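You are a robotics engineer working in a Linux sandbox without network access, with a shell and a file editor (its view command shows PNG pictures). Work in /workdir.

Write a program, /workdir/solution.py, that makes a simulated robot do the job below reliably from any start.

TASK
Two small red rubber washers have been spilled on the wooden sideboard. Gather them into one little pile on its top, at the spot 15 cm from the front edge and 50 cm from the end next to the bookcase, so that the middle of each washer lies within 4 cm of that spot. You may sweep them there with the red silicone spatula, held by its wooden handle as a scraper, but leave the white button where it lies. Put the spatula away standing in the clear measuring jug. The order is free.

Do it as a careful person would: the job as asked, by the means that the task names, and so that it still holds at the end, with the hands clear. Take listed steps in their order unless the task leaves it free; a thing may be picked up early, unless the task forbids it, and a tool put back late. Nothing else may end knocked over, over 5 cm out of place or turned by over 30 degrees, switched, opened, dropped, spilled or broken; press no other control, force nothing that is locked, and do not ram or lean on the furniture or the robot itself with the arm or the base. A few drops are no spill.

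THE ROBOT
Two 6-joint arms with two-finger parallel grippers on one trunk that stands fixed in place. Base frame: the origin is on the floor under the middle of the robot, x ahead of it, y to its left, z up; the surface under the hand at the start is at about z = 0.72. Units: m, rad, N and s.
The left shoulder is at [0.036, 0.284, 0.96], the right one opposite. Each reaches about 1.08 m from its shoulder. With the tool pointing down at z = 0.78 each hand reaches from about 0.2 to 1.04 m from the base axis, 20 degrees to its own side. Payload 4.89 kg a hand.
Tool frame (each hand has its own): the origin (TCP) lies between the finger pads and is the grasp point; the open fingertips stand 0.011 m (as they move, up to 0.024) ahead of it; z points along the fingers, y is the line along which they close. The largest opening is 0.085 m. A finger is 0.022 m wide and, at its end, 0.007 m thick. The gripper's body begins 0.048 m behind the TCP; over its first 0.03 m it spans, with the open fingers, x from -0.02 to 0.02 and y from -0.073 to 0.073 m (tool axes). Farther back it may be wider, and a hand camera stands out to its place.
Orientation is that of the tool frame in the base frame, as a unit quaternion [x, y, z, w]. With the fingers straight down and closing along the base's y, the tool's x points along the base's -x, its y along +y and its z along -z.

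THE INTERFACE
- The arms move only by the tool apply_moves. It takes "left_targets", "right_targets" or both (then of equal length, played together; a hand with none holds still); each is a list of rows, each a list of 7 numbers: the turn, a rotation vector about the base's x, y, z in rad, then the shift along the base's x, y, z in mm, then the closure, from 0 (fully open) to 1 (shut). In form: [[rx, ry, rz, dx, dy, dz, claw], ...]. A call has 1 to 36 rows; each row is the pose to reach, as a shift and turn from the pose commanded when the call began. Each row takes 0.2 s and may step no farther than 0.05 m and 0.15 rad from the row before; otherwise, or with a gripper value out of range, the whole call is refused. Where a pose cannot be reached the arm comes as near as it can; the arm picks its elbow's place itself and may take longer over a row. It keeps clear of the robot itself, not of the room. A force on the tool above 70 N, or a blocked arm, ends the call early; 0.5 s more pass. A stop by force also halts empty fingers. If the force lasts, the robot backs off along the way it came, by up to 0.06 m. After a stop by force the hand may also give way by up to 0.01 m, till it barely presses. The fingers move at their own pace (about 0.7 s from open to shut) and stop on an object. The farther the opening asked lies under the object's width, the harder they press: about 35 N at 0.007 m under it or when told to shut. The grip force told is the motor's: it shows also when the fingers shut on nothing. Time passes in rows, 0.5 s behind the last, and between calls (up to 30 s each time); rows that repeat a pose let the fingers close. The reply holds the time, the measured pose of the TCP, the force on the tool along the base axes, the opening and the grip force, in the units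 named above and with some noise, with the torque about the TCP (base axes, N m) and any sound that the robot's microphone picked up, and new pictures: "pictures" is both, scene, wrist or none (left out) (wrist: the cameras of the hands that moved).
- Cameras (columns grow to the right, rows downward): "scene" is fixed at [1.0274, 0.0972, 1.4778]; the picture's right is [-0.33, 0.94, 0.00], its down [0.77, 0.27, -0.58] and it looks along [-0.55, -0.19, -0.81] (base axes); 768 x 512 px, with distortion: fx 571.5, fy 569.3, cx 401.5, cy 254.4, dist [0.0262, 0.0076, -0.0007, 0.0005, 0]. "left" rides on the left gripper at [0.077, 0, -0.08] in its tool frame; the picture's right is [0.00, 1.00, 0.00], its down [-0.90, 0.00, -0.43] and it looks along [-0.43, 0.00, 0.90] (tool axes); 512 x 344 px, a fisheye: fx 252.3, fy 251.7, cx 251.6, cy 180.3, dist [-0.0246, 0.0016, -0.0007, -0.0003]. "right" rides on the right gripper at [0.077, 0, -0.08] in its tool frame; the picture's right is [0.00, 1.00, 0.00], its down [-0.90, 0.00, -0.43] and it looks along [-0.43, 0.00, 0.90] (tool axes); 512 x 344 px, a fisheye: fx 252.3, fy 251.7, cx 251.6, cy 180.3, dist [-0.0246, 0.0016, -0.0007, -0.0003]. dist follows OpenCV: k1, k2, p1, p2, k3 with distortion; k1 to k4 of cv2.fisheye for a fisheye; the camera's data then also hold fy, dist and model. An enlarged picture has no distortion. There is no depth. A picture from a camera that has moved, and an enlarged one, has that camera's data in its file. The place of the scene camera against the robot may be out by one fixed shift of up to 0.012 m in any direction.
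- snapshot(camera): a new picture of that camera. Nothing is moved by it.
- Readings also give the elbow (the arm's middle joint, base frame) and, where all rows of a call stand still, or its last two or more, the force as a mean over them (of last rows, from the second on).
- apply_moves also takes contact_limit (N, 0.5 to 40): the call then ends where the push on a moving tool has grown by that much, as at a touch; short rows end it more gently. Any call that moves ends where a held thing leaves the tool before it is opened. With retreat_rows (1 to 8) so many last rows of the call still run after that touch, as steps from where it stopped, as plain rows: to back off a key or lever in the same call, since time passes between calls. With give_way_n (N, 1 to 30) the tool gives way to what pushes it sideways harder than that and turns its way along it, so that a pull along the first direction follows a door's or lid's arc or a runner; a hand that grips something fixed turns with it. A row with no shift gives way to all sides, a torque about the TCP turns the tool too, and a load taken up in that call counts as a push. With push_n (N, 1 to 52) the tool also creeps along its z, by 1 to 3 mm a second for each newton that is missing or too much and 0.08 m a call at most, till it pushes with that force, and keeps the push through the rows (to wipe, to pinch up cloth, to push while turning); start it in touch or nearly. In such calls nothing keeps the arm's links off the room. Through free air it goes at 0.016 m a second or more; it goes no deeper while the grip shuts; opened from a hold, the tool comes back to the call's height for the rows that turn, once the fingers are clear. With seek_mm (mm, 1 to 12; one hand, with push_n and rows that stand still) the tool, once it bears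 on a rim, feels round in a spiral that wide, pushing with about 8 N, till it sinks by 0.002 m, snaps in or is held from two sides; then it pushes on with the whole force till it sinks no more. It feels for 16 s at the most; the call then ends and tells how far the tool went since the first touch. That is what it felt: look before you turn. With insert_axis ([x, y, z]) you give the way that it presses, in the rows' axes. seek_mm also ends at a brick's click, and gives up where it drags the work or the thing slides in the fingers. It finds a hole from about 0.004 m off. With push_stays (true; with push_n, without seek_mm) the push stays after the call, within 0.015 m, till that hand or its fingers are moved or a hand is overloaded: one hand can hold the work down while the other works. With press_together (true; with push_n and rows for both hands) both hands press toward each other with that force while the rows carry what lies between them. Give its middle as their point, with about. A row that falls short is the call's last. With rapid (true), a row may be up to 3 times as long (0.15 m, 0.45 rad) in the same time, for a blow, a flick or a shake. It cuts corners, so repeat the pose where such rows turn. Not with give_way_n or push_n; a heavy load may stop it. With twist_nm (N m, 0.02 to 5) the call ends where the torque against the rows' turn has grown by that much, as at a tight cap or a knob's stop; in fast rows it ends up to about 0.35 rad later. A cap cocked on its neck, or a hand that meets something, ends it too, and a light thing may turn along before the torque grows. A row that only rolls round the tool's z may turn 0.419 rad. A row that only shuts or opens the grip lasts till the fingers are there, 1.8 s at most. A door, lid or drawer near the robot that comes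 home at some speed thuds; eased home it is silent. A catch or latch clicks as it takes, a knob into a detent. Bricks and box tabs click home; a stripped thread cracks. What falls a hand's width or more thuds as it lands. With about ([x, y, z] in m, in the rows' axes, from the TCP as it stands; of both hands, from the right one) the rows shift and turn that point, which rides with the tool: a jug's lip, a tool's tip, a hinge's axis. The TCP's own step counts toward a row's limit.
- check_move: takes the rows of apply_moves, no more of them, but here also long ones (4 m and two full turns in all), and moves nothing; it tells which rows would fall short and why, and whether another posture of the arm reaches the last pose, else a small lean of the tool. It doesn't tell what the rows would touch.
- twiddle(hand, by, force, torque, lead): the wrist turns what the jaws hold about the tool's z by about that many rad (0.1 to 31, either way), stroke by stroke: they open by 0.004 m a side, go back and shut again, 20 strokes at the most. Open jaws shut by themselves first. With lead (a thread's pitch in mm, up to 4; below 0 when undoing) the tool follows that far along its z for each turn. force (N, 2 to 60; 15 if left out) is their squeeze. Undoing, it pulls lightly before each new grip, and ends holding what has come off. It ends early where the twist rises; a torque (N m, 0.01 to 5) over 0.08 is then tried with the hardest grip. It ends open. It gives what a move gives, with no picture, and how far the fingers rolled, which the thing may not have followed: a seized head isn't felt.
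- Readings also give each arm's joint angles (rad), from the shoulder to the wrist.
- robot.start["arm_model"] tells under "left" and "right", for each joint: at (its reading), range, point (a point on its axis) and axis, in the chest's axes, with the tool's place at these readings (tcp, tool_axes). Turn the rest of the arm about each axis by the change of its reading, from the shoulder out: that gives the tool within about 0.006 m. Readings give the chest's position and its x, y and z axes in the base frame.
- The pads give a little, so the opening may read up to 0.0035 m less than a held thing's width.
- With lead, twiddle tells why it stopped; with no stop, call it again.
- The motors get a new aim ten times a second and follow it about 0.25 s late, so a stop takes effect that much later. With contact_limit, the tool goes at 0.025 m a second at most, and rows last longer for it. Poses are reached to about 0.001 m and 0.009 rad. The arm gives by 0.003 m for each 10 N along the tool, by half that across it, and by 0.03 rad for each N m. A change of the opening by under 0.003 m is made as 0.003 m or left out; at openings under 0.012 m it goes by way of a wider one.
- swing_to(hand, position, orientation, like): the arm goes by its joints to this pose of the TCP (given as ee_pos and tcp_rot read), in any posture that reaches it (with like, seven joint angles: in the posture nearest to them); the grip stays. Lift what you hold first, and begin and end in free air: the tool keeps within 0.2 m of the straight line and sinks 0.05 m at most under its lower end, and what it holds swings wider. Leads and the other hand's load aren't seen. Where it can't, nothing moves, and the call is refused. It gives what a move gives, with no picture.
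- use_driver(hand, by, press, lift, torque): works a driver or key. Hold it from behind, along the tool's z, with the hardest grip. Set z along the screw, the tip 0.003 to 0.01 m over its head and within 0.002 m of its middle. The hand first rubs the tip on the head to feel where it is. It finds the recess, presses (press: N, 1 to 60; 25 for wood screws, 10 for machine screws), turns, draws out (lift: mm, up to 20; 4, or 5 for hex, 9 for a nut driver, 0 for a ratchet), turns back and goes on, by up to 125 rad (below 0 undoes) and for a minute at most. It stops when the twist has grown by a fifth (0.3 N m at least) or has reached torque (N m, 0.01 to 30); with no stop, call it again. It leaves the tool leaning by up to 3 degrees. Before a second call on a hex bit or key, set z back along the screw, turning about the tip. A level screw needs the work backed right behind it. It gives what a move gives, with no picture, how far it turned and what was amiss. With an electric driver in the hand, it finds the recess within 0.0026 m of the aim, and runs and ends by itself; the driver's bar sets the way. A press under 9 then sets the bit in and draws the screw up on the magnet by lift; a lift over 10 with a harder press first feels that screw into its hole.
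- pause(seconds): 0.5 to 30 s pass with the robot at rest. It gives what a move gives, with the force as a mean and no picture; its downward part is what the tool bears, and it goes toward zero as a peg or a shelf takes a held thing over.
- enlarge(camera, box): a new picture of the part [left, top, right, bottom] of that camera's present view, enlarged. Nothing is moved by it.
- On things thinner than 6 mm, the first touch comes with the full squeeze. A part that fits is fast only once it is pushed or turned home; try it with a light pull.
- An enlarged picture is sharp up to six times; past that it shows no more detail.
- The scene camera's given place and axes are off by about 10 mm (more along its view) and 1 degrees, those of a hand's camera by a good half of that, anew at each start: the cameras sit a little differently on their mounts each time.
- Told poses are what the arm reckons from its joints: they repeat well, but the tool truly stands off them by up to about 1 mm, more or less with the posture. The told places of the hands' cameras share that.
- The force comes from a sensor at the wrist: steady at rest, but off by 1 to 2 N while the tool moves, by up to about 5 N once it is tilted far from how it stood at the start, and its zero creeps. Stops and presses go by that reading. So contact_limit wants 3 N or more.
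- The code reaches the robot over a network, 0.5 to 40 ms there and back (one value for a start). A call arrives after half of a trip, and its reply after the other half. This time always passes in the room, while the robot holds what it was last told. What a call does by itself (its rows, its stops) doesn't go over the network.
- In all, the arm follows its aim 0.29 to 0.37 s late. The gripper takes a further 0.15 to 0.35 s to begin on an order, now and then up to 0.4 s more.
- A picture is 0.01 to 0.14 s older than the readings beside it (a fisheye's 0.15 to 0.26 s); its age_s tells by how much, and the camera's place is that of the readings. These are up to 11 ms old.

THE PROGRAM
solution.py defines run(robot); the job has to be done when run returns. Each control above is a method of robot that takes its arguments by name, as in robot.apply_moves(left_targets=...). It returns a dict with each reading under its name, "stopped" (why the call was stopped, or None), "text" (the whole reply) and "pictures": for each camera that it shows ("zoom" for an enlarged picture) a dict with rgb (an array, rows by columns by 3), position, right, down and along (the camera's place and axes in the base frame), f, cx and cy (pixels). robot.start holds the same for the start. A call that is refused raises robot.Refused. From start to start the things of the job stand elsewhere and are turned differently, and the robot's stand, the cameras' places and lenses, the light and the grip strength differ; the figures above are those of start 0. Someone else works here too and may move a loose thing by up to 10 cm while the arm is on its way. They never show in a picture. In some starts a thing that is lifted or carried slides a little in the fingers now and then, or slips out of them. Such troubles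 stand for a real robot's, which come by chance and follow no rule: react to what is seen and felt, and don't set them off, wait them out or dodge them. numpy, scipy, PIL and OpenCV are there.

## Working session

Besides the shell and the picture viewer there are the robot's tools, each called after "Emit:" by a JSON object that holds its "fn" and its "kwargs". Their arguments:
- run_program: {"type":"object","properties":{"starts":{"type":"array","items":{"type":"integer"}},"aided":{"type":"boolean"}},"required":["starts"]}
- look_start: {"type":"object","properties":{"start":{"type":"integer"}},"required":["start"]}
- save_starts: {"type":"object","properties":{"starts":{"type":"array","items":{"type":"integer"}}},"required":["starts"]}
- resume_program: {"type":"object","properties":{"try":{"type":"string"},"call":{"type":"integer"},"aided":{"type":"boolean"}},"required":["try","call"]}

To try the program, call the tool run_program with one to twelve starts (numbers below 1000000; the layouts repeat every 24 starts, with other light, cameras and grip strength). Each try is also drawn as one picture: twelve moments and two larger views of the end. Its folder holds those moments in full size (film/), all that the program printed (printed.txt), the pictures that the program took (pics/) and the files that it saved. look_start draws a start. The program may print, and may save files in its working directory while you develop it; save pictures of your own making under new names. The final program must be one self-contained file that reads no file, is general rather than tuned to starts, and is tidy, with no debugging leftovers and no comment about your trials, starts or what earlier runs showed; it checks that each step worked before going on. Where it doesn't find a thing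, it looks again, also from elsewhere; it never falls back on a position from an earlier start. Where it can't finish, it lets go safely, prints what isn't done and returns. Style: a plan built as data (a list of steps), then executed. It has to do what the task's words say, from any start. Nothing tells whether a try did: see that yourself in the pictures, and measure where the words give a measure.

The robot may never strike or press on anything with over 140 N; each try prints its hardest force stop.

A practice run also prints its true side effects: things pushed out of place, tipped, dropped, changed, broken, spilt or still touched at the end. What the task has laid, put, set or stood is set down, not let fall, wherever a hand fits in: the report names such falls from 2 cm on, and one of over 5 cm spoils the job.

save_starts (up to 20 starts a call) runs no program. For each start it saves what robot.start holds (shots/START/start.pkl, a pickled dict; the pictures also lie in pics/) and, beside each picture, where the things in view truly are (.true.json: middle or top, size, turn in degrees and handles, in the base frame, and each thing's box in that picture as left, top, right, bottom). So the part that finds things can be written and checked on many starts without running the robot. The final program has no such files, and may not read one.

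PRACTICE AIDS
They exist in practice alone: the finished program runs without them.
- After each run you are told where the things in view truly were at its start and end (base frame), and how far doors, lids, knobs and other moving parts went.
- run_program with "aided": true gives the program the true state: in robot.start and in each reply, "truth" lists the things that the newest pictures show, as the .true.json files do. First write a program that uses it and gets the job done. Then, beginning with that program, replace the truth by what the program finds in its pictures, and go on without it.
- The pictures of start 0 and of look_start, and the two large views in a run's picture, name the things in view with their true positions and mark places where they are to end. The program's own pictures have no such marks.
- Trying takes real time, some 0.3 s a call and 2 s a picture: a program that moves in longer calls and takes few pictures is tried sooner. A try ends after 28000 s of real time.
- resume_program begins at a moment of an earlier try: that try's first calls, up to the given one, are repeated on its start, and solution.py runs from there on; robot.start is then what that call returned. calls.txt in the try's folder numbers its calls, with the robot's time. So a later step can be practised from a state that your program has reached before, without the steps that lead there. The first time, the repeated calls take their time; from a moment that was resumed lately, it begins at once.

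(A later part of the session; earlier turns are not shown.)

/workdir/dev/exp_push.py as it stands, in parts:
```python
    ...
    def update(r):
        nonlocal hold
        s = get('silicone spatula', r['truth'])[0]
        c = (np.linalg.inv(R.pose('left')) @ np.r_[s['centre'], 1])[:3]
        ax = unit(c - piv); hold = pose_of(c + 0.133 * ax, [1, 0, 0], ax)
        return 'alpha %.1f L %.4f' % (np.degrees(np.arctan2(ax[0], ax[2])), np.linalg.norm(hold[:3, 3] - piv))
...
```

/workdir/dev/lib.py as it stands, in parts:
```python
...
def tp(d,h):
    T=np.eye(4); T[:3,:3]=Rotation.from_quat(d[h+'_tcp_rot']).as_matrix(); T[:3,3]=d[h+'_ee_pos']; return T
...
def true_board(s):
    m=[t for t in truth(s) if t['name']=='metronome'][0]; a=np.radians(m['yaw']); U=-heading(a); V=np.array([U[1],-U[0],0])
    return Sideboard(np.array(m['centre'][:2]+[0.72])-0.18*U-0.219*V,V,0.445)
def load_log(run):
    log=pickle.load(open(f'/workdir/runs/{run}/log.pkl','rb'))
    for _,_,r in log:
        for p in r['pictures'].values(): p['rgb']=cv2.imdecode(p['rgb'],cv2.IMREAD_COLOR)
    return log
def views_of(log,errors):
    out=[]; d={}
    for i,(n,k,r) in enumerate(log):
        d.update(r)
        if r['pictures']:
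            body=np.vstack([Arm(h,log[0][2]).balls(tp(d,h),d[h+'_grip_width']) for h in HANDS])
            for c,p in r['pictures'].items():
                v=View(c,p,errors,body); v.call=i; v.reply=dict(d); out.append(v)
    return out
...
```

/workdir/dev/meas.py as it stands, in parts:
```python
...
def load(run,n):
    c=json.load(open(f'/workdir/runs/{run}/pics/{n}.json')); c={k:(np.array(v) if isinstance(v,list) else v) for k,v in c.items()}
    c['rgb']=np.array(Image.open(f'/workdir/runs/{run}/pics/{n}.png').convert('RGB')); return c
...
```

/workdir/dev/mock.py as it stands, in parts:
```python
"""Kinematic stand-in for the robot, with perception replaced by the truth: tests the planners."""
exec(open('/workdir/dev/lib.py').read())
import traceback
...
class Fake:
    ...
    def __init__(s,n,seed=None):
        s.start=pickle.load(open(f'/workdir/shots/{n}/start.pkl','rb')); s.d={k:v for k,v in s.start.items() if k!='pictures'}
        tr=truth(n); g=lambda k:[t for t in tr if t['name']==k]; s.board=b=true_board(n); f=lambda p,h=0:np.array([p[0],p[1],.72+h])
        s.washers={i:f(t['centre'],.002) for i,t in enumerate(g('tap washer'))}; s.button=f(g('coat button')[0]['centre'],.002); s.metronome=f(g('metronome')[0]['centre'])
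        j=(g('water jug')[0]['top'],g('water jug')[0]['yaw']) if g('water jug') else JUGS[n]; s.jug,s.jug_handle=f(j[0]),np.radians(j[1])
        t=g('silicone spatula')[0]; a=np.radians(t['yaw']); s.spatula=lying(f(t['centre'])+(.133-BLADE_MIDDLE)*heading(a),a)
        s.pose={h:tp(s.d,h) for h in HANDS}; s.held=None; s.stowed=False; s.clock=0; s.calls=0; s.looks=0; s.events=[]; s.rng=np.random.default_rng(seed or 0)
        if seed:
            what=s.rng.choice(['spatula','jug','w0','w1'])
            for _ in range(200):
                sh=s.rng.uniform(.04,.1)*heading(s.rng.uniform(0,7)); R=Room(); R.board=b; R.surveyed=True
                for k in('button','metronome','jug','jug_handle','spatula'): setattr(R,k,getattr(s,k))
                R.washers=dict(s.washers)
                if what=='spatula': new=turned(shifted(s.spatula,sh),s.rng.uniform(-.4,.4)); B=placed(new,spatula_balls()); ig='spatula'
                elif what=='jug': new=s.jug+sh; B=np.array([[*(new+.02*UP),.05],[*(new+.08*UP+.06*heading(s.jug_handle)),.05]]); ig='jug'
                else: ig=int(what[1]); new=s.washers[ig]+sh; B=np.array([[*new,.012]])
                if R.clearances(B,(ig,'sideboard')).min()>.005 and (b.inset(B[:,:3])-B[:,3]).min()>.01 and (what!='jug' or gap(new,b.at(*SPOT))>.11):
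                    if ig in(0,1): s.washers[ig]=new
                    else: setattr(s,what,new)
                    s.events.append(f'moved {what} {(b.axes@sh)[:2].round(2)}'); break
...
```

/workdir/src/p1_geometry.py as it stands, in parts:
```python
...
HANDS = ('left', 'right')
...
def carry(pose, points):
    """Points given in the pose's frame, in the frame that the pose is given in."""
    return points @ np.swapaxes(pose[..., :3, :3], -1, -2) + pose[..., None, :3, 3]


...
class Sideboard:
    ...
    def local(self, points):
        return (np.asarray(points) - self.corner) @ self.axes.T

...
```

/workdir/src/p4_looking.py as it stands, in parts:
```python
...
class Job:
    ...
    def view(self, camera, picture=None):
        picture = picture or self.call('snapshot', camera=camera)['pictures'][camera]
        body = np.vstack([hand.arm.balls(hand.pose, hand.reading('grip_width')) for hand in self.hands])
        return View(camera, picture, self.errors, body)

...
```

```bash
cd /workdir; cat > dev/show.py <<'E'
"""show.py RUN [from to]: one line per call"""
exec(open('/workdir/dev/lib.py').read())
np.set_printoptions(legacy='1.25',suppress=True,linewidth=200)
run=sys.argv[1]; log=pickle.load(open(f'/workdir/runs/{run}/log.pkl','rb')); T=true_board(int(run.split('start')[1])); d={}
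a,b=(list(map(int,sys.argv[2:4]))+[0,999][len(sys.argv)-2:])[:2]
for i,(n,k,r) in enumerate(log):
    d.update(r)
    if not a<=i<=b or i==0: continue
    st='>'.join(x[:9] for x in r['stack'] if x not in('<listcomp>','move'))
    if n=='snapshot':
        if k['camera']=='scene': continue
        sp=[t for t in r.get('truth') or [] if t['name']=='silicone spatula']; h=k['camera']; H=log[min(i+2,len(log)-1)][2]['state']['holds'][HANDS.index(h)]; s=''
        if sp and H is not None:
            c=carry(np.linalg.inv(tp(d,h)),np.array([sp[0]['centre']]))[0]; s='mid true %s est %s'%((1000*c).round(),(1000*(H[:3,3]-.133*H[:3,2])).round())
        print(i,st,h[0],s)
    else:
        h='left' if 'left_targets' in k else 'right'; P=tp(d,h); H=r['state']['holds'][HANDS.index(h)]
        print(i,st,h[0],'t%.0f'%d['clock'],(1000*T.local(P[:3,3])).round().astype(int),'' if H is None else 'tip%s'%(1000*T.local((P@H)[:3,3])).round().astype(int),'w%.0f'%(1000*d[h+'_grip_width']),'F%.0f'%np.linalg.norm(d[h+'_force']),(r['stopped'] or '')[:SL] if (SL:=int(sys.argv[4]) if len(sys.argv)>4 else 14) else '')
E
python3 dev/show.py 011_start13 14 130
```

```text
14 survey>go_to_out>travel l t28 [291 -74 330]  w85 F1 
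15 survey l 
16 take_spat>pick_up>open_to l t35 [291 -74 330]  w43 F1 
17 take_spat>pick_up>travel l t38 [565 124 126]  w43 F1 
18 take_spat>pick_up>look l 
20 take_spat>pick_up l t40 [567 125  55]  w43 F1 
21 take_spat>pick_up l t43 [566 124  25]  w43 F0 
22 take_spat>pick_up>open_to l t44 [566 124  25]  w16 F0 
23 take_spat>pick_up l t46 [566 125  75] tip[566 249  56] w16 F1 
24 take_spat>lay_down>travel l t48 [574  55  75] tip[574 180  57] w16 F2 
25 take_spat>lay_down l t49 [575  55  50] tip[575 180  32] w16 F1 
26 take_spat>lay_down l t52 [574  54  26] tip[574 179   7] w16 F1 
27 take_spat>lay_down>open_to l t53 [574  54  26]  w43 F1 
28 take_spat>lay_down l t55 [574  55  75]  w43 F0 
29 take_spat>lay_down>look_at>travel l t56 [575  55  95]  w43 F1 
30 take_spat>lay_down>look_at>look l 
32 take_spat>pick_up>travel l t61 [574   1 103]  w43 F2 
33 take_spat>pick_up>travel l t65 [574 -47 109]  w43 F3 
34 take_spat>pick_up>look l 
36 take_spat>pick_up l t67 [573 -45  38]  w43 F4 
37 take_spat>pick_up l t69 [573 -45   9]  w43 F3 
38 take_spat>pick_up>open_to l t71 [573 -45   9]  w17 F4 
39 take_spat>pick_up l t73 [573 -45  59] tip[574 181  57] w16 F3 
40 sweep>look_at>travel l t74 [544  -1  94] tip[545 225  92] w17 F3 
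41 sweep>look_at>look l mid true [40. -0. 86.] est [41.  0. 87.]
43 sweep>make_stro>travel l t82 [502  15 238] tip[390 134  78] w17 F1 
44 sweep>make_stro>travel l t87 [455  35 289] tip[492  -7  66] w17 F1 
45 sweep>make_stro>travel l t91 [402  33 252] tip[429  63  26] w17 F2 
46 sweep>make_stro l t93 [403  33 232] tip[433  64   7] w17 F1 
47 sweep>make_stro l t96 [403  34 224] tip[430  64  -2] w17 F2 stopped in row
48 sweep>make_stro l t97 [402  34 225] tip[432  65   0] w17 F1 
49 sweep>make_stro l t102 [472 106 225] tip[499 136  -1] w17 F1 
50 sweep>make_stro l t104 [465  99 260] tip[492 129  34] w17 F2 
51 sweep>look_at>travel l t106 [618  63 305] tip[645  92  79] w17 F2 
52 sweep>look_at>look l mid true [35. -0. 86.] est [35.  0. 84.]
54 sweep>look_at>travel l t111 [252  61 241] tip[314 126  36] w17 F1 
55 sweep>look_at>look l mid true [35.  0. 86.] est [34.  0. 83.]
57 sweep>make_stro>travel l t128 [ -4  84 244] tip[36 83 25] w17 F1 
58 sweep>make_stro l t130 [ -5  83 226] tip[36 82  7] w17 F2 
59 sweep>make_stro l t132 [ -5  83 222] tip[36 83  3] w17 F1 stopped in row
60 sweep>make_stro l t134 [ -5  84 223] tip[36 83  4] w17 F2 
61 sweep>make_stro l t139 [108  83 223] tip[148  82   3] w17 F2 
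62 sweep>make_stro l t141 [ 98  82 257] tip[138  82  38] w17 F2 
63 sweep>look_at>travel l t144 [303 170 273] tip[337 150  54] w17 F1 
64 sweep>look_at>look l mid true [30.  0. 86.] est [29.  0. 83.]
66 sweep>make_stro>travel l t158 [ 88  77 242] tip[128  83  25] w17 F1 
67 sweep>make_stro l t160 [ 88  77 224] tip[128  83   7] w17 F1 
68 sweep>make_stro l t162 [ 88  77 221] tip[128  83   4] w17 F1 stopped in row
69 sweep>make_stro l t163 [ 88  77 221] tip[128  81   4] w17 F0 
70 sweep>make_stro l t168 [184  89 222] tip[224  95   5] w17 F2 
71 sweep>make_stro l t170 [174  89 257] tip[214  95  40] w17 F1 
72 sweep>look_at>travel l t174 [ 88  66 298] tip[106 140  91] w17 F1 
73 sweep>look_at>look l mid true [29. -0. 86.] est [28.  0. 87.]
75 sweep>make_stro>travel l t186 [177  64 246] tip[213  87  25] w17 F1 
76 sweep>make_stro l t188 [178  65 228] tip[213  86   7] w17 F1 
77 sweep>make_stro l t191 [178  64 220] tip[213  85  -1] w17 F2 stopped in row
78 sweep>make_stro l t192 [178  64 221] tip[213  86   0] w17 F1 
79 sweep>make_stro l t197 [253 111 220] tip[287 134  -1] w17 F1 
80 sweep>make_stro l t199 [244 106 255] tip[278 128  34] w17 F1 
81 sweep>look_at>look l mid true [30.  1. 86.] est [29.  0. 83.]
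83 sweep>make_stro>travel l t202 [236 136 242] tip[277 140  25] w17 F1 
84 sweep>make_stro l t204 [235 136 224] tip[274 140   7] w17 F1 
85 sweep>make_stro l t206 [235 135 221] tip[274 140   4] w17 F1 stopped in row
86 sweep>make_stro l t207 [236 136 222] tip[277 138   5] w17 F2 
87 sweep>make_stro l t212 [334 146 221] tip[374 150   4] w0 F1 stopped in row
88 recover>open_to l t214 [334 146 221]  w43 F1 
89 search>go_to_out>travel l t218 [480   0 330]  w43 F1 
90 search>look l 
92 take_spat>pick_up>travel l t223 [114 104 125]  w43 F1 
93 take_spat>pick_up>look l 
95 take_spat>pick_up l t225 [113 103  56]  w43 F1 
96 take_spat>pick_up l t228 [112 103  25]  w43 F1 
97 take_spat>pick_up>open_to l t230 [112 104  25]  w17 F1 
98 take_spat>pick_up l t231 [112 104  75] tip[338 143  56] w16 F1 
99 take_spat>lay_down>travel l t236 [451 -49  75] tip[416 178  55] w17 F1 
100 take_spat>lay_down l t237 [451 -49  50] tip[414 178  32] w17 F0 
101 take_spat>lay_down l t240 [451 -49  26] tip[416 178   6] w17 F1 
102 take_spat>lay_down>open_to l t242 [451 -49  26]  w43 F1 
103 take_spat>lay_down l t243 [451 -49  75]  w43 F1 
104 take_spat>lay_down>look_at>travel l t245 [435  52 141]  w43 F1 
105 take_spat>lay_down>look_at>look l 
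107 take_spat>pick_up>travel l t250 [443   1 124]  w43 F2 
108 take_spat>pick_up>travel l t254 [450 -46 109]  w43 F3 
109 take_spat>pick_up>look l 
111 take_spat>pick_up l t256 [449 -44  39]  w43 F3 
112 take_spat>pick_up l t259 [449 -44   9]  w43 F3 
113 take_spat>pick_up>open_to l t260 [449 -44   9]  w17 F3 
114 take_spat>pick_up l t262 [449 -44  59] tip[415 180  55] w16 F3 
115 sweep>look_at>travel l t263 [471  21  52] tip[438 245  49] w17 F3 
116 sweep>look_at>look l mid true [41.  0. 85.] est [40.  0. 90.]
118 sweep>make_stro>travel l t272 [372  82 329] tip[279  99 118] w17 F1 
119 sweep>make_stro>travel l t277 [290 137 252] tip[332 142  25] w16 F1 
120 sweep>make_stro l t279 [290 137 235] tip[331 142   7] w17 F1 
121 sweep>make_stro l t283 [290 137 222] tip[332 141  -5] w17 F1 stopped in row
122 sweep>make_stro l t284 [290 137 223] tip[332 142  -4] w17 F1 
123 sweep>make_stro l t289 [370 146 223] tip[412 151  -4] w17 F2 
124 sweep>make_stro l t290 [360 144 258] tip[401 150  30] w17 F1 
125 sweep>look_at>travel l t294 [275 123 298] tip[300 216  88] w17 F1 
126 sweep>look_at>look l mid true [29.  0. 83.] est [27.  1. 81.]
128 sweep>make_stro>travel l t298 [344 150 240] tip[384 152  26] w0 F2 stopped in row
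129 recover>open_to l t300 [344 150 240]  w44 F1 
130 search>go_to_out>travel l t303 [385 112 289]  w44 F1 
```

View /workdir/runs/011_start13/film.png

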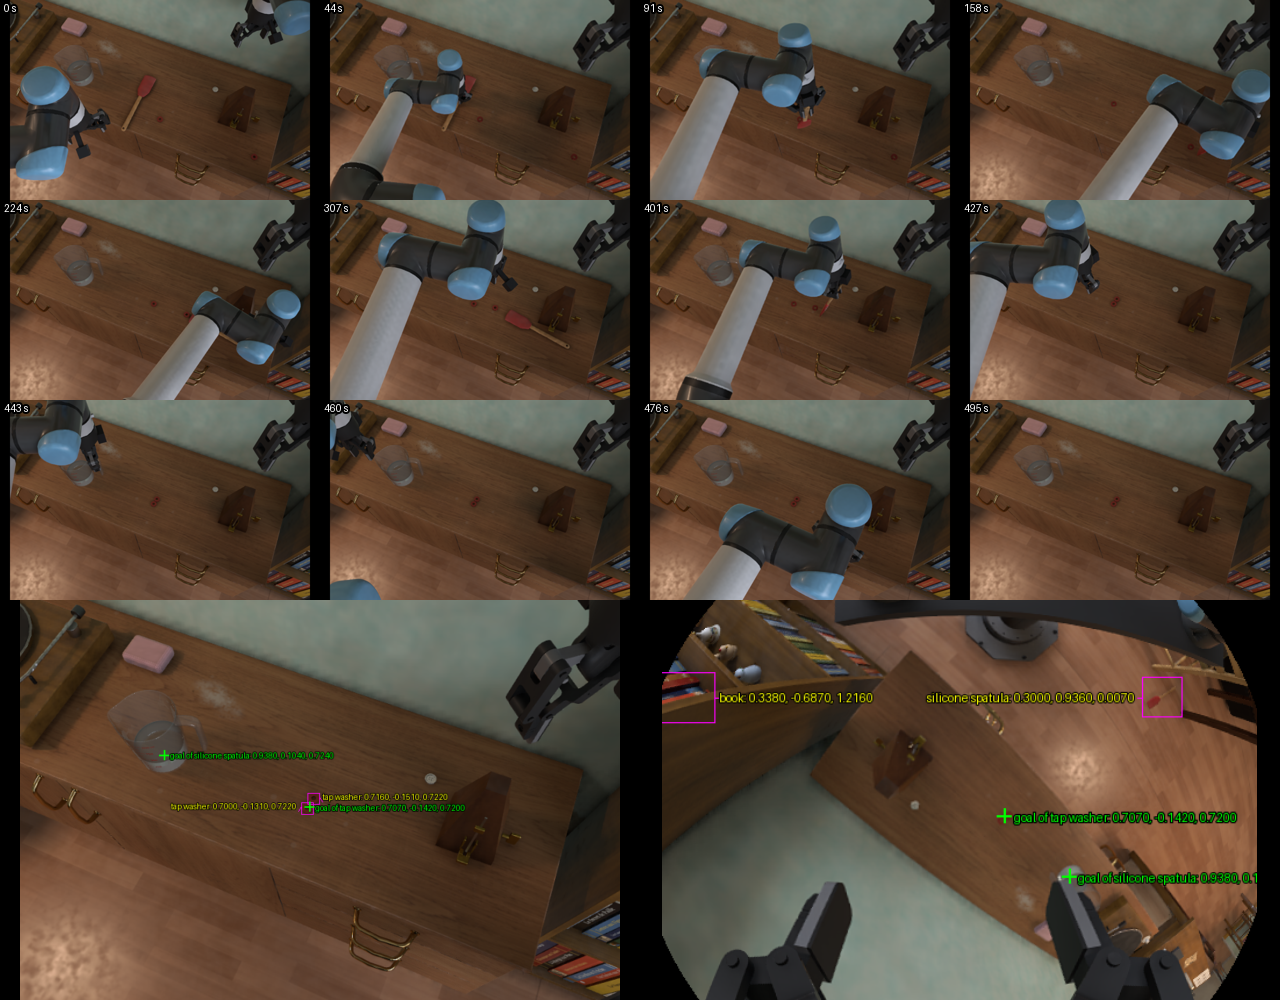

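```bash
cd /workdir && wc -l src/*.py && cat src/p1_geometry.py
```

```text
  283 src/p1_geometry.py
  472 src/p2_vision.py
  207 src/p3_motion.py
  178 src/p4_looking.py
  158 src/p5_spatula.py
  145 src/p6_sweep.py
  115 src/p7_plan.py
 1558 total
"""Sweep two washers into a pile on the sideboard and stand the spatula in the measuring jug.

The hand cameras survey the top and are calibrated on what lies there. The spatula is laid with
its handle over the front edge, taken by the left hand, and used in short guarded pushes with a
look after each. Then it is leaned into the jug. Units are m, rad and N. Places on the sideboard
are (u, v, h): from the end by the bookcase, from the front edge, and above the top.
"""
import contextlib
import heapq
import itertools
from collections import Counter, namedtuple

import cv2
import numpy as np
from scipy import ndimage
from scipy.optimize import least_squares
from scipy.spatial.distance import cdist
from scipy.spatial.transform import Rotation

UP = np.array([0.0, 0.0, 1.0])
HANDS = ('left', 'right')
CAMERAS = ('scene', *HANDS)

# The task and the room.
TOP_Z = 0.72
SPOT = (0.50, 0.15)
SPOT_RADIUS = 0.04
BOOKCASE_SIDE, BOOKCASE_FRONT = -0.07, 0.14
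MOVED_AT_MOST = 0.15

# Shapes of the things. The spatula's frame has its origin at the middle of the blade's tip,
# x out of the blade's face and z from the handle toward the tip.
WASHER_RADIUS, WASHER_HEIGHT = 0.012, 0.004
SPATULA_LENGTH, SPATULA_THICKNESS = 0.266, 0.013
BLADE_LENGTH, BLADE_MIDDLE, BLADE_HALF_WIDTH, HANDLE_HALF_WIDTH = 0.104, 0.049, 0.027, 0.0085
JUG_HEIGHT, JUG_RIM_RADIUS, JUG_FOOT_RADIUS, JUG_FLOOR = 0.145, 0.0585, 0.045, 0.004
METRONOME_HEIGHT, METRONOME_HALF_FOOT, METRONOME_HALF_TOP = 0.21, 0.0565, 0.018

# The middle of the finger pads in the tool frame, with the fingers nearly shut.
PAD_MIDDLE = np.array([0.0, 0.0, 0.005])
FULL_OPENING = 0.085


class Setback(Exception):
    """A step did not work; the plan is taken up again from what is seen."""


# ---------------------------------------------------------------------------- geometry

def unit(vector):
    vector = np.asarray(vector, float)
    return vector / np.linalg.norm(vector, axis=-1, keepdims=True)


def heading(angle):
    """The level unit vector(s) at this angle from the base's x."""
    angle = np.asarray(angle, float)
    return np.stack([np.cos(angle), np.sin(angle), np.zeros_like(angle)], -1)


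def azimuth(vector):
    return np.arctan2(vector[..., 1], vector[..., 0])


def level(vector):
    return np.asarray(vector, float) * [1, 1, 0]


def gap(a, b):
    """Distance between places as seen from above."""
    return np.linalg.norm(level(np.subtract(a, b)), axis=-1)


def pose_of(origin, x, z):
    """4x4 pose(s) with this origin and z, whose x is as near to the given one as it can be."""
    origin, x, z = np.broadcast_arrays(origin, x, unit(z))
    y = unit(np.cross(z, x))
    pose = np.zeros(z.shape[:-1] + (4, 4))
    pose[..., :3, :] = np.stack([np.cross(y, z), y, z, origin], -1)
    pose[..., 3, 3] = 1
    return pose


def shifted(pose, shift):
    return pose_of(pose[..., :3, 3] + shift, pose[..., :3, 0], pose[..., :3, 2])


def carry(pose, points):
    """Points given in the pose's frame, in the frame that the pose is given in."""
    return points @ np.swapaxes(pose[..., :3, :3], -1, -2) + pose[..., None, :3, 3]


def turned(pose, angle):
    """The pose(s) turned about the vertical through their origin."""
    turn = pose_of(np.zeros(3), heading(angle), UP)[..., :3, :3] @ pose[..., :3, :3]
    return pose_of(pose[..., :3, 3], turn[..., 0], turn[..., 2])


def turn_between(a, b):
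    trace = np.sum(a[..., :3, :3] * b[..., :3, :3], axis=(-1, -2))
    return np.arccos(np.clip((trace - 1) / 2, -1, 1))


def effort(a, b):
    """How far apart two poses are, with a radian counted as 0.12 m."""
    return np.linalg.norm(a[..., :3, 3] - b[..., :3, 3], axis=-1) + 0.12 * turn_between(a, b)


def grid(*axes):
    """All combinations of the axes' values, one flat array for each axis."""
    return [values.ravel() for values in np.meshgrid(*axes, indexing='ij')]


def box_distance(points, low, high):
    """Distance from an axis-parallel box; below zero inside it."""
    out = np.maximum(np.subtract(low, points), np.subtract(points, high))
    return np.linalg.norm(np.maximum(out, 0), axis=-1) + np.minimum(out.max(-1), 0)


def column_distance(points, foot, radii, heights):
    """Distance from an upright round body with these radii at these two heights above its foot."""
    height = points[..., 2] - foot[2]
    aside = gap(points, foot) - np.interp(height, heights, radii)
    beyond = np.maximum(heights[0] - height, height - heights[1])
    return np.hypot(np.maximum(aside, 0), np.maximum(beyond, 0)) + np.minimum(np.maximum(aside, beyond), 0)


def cheapest_path(nodes, cost):
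    """The poses after the first on the cheapest way to the last one, or None.

    The cost of a leg is never below its effort, and is only worked out where it may matter.
    """
    ahead, reached = effort(nodes, nodes[-1]), set()
    queue = [(0.0, 0.0, (0,), True)]
    while queue:
        _, spent, path, priced = heapq.heappop(queue)
        last = path[-1]
        if last in reached:
            continue
        if not priced:
            spent += cost(nodes[path[-2]], nodes[last])
            if np.isfinite(spent):
                heapq.heappush(queue, (spent + ahead[last], spent, path, True))
        elif last == len(nodes) - 1:
            return nodes[list(path[1:])]
        else:
            reached.add(last)
            for index, least in enumerate(effort(nodes, nodes[last])):
                heapq.heappush(queue, (spent + least + ahead[index], spent, path + (index,), False))
    return None


class Sideboard:
    """The top's frame: its front corner by the bookcase, and its depth."""

    def __init__(self, corner, backward, depth):
        self.corner, self.depth = np.asarray(corner, float), depth
        self.axes = np.array([np.cross(UP, backward), backward, UP])
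        self.along, self.backward = self.axes[:2]

    def at(self, u, v, h=0.0):
        return self.corner + np.stack(np.broadcast_arrays(u, v, h), -1) @ self.axes

    def local(self, points):
        return (np.asarray(points) - self.corner) @ self.axes.T

    def inset(self, points):
        """How far inside the top's edges the points lie."""
        u, v, _ = np.moveaxis(self.local(points), -1, 0)
        return np.minimum(u, np.minimum(v, self.depth - v))


# ---------------------------------------------------------------------------- the robot's body

def fingertip(opening):
    """How far ahead of the TCP the fingertips stand at this opening."""
    return 0.0245 - 0.0135 * min(abs(opening) / FULL_OPENING, 1) ** 2.7


def gripper_balls(opening):
    """Balls (x, y, z, radius) in the tool frame that fill the gripper, its camera and the wrist."""
    half = opening / 2
    finger = [(half + 0.004, fingertip(opening) - 0.012, 0.012), (half + 0.005, -0.006, 0.012),
              (half + 0.014, -0.026, 0.017), (0.6 * half + 0.034, -0.046, 0.018),
              (0.25 * half + 0.040, -0.068, 0.020)]
    balls = [(0, side * y, z, radius) for y, z, radius in finger for side in (-1, 1)]
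    balls += [(0, 0, -0.075, 0.032), (0, 0, -0.110, 0.040), (0, 0, -0.155, 0.042),
              (0, 0, -0.200, 0.044), (0, 0, -0.245, 0.050), (0, 0, -0.270, 0.046),
              (0.052, 0, -0.110, 0.016), (0.084, 0, -0.094, 0.026)]
    return np.array(balls)


def spatula_balls():
    """Balls (x, y, z, radius) in the spatula's frame that fill it."""
    blade = [(0, y, -s, 0.007) for s in (0.009, 0.032, 0.055, 0.078) for y in (-0.021, 0, 0.021)]
    handle = [(0, 0, -s, 0.009) for s in np.linspace(0.1, SPATULA_LENGTH - 0.009, 9)]
    return np.array(blade + handle)


def placed(pose, balls):
    """Balls given in the pose's frame, in the frame that the pose is given in."""
    centres = carry(pose, balls[:, :3])
    return np.concatenate([centres, np.broadcast_to(balls[:, 3:], centres.shape[:-1] + (1,))], -1)


class Arm:
    """One arm's geometry, in the posture with the elbow up and the wrist behind the tool."""

    UPPER, FORE, OFFSET, WRIST, HAND = 0.425, 0.392, 0.134, 0.100, 0.242
    REACH, ROLL = (0.16, 0.808), 2.99
    BEAM = ((-0.10, -0.56, 0.745), (0.165, 0.56, 0.80))

    def __init__(self, name, start):
        self.base = np.add(start['chest position'], start['arm_model'][name]['point'][0])
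        self.offset = -self.OFFSET if name == 'left' else self.OFFSET

    def _axes(self, position, z):
        """The wrist's crossing point, the shoulder's axis and the middle wrist joint's axis."""
        cross = position - self.HAND * z
        radius = np.maximum(gap(cross, self.base), self.OFFSET)
        outward = heading(azimuth(cross - self.base) - np.arcsin(self.offset / radius))
        shoulder_axis = np.cross(UP, outward)
        return cross, shoulder_axis, unit(np.cross(z, shoulder_axis))

    def roll(self, pose):
        """The last joint's angle: zero with the camera toward the wrist."""
        z, x = pose[..., :3, 2], -pose[..., :3, 0]
        axis = self._axes(pose[..., :3, 3], z)[2]
        return np.arctan2(np.sum(np.cross(axis, x) * z, -1), np.sum(axis * x, -1))

    def _chain(self, pose):
        cross, shoulder_axis, axis = self._axes(pose[..., :3, 3], pose[..., :3, 2])
        middle = cross - self.WRIST * axis
        return middle, middle - self.offset * shoulder_axis, shoulder_axis

    def reaches(self, pose):
        _, wrist, shoulder_axis = self._chain(pose)
        span = np.linalg.norm(wrist - self.base, axis=-1)
        ahead = np.sum(np.cross(wrist - self.base, shoulder_axis) * UP, -1)
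        sideways = np.abs(np.sum(pose[..., :3, 2] * shoulder_axis, -1))
        return ((span > self.REACH[0]) & (span < self.REACH[1]) & (ahead > 0.1)
                & (np.abs(self.roll(pose)) < self.ROLL) & (sideways < 0.9))

    def balls(self, pose, opening):
        """Balls that fill the gripper and, after those, the arm from the wrist to the shoulder."""
        middle, wrist, shoulder_axis = self._chain(pose)
        span = np.linalg.norm(wrist - self.base, axis=-1, keepdims=True)
        toward = (wrist - self.base) / span
        along = np.minimum((self.UPPER ** 2 - self.FORE ** 2 + span ** 2) / (2 * span), self.UPPER)
        rise = np.sqrt(np.maximum(self.UPPER ** 2 - along ** 2, 0))
        elbow = self.base + along * toward + rise * np.cross(toward, shoulder_axis)
        aside = self.offset * shoulder_axis
        links = [(middle, 0.062), ((middle + wrist) / 2, 0.045), (wrist, 0.060)]
        links += [(wrist + part * (elbow - wrist), 0.05) for part in np.linspace(0.17, 0.83, 5)]
        links += [(elbow, 0.075)]
        links += [(elbow + aside + part * (self.base - elbow), 0.07) for part in np.linspace(0, 1, 6)]
        arm = np.stack([np.concatenate([centre, np.full_like(span, radius)], -1)
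                        for centre, radius in links], -2)
        return np.concatenate([placed(pose, gripper_balls(opening)), arm], -2)

    def between(self, start, end, parts):
        """Poses on the straight way from start to end, with the last joint kept in its range."""
        parts = np.asarray(parts, float)[:, None]
        position = start[:3, 3] + parts * (end[:3, 3] - start[:3, 3])
        z = unit(start[:3, 2] + parts * (end[:3, 2] - start[:3, 2]))
        if turn_between(start, end) < 0.2 and abs(self.roll(end) - self.roll(start)) < 1:
            return pose_of(position, start[:3, 0] + parts * (end[:3, 0] - start[:3, 0]), z)
        roll = self.roll(start) + parts * (self.roll(end) - self.roll(start))
        axis = self._axes(position, z)[2]
        return pose_of(position, -axis * np.cos(roll) - np.cross(z, axis) * np.sin(roll), z)

    def steps(self, start, end, shift, turn):
        """How many equal steps of at most this shift and turn the straight way takes."""
        way = self.between(start, end, np.linspace(0, 1, 13))
        turning = 12 * turn_between(way[1:], way[:-1]).max()
        length = np.linalg.norm(end[:3, 3] - start[:3, 3])
        return int(np.ceil(max(length / shift, turning / turn, 1)))

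    def parked(self):
        """High up in front of the shoulder, where the camera overlooks the room."""
        return pose_of(self.base + [0.35, self.offset, 0.42], [-1, 0, 0], -UP)
```

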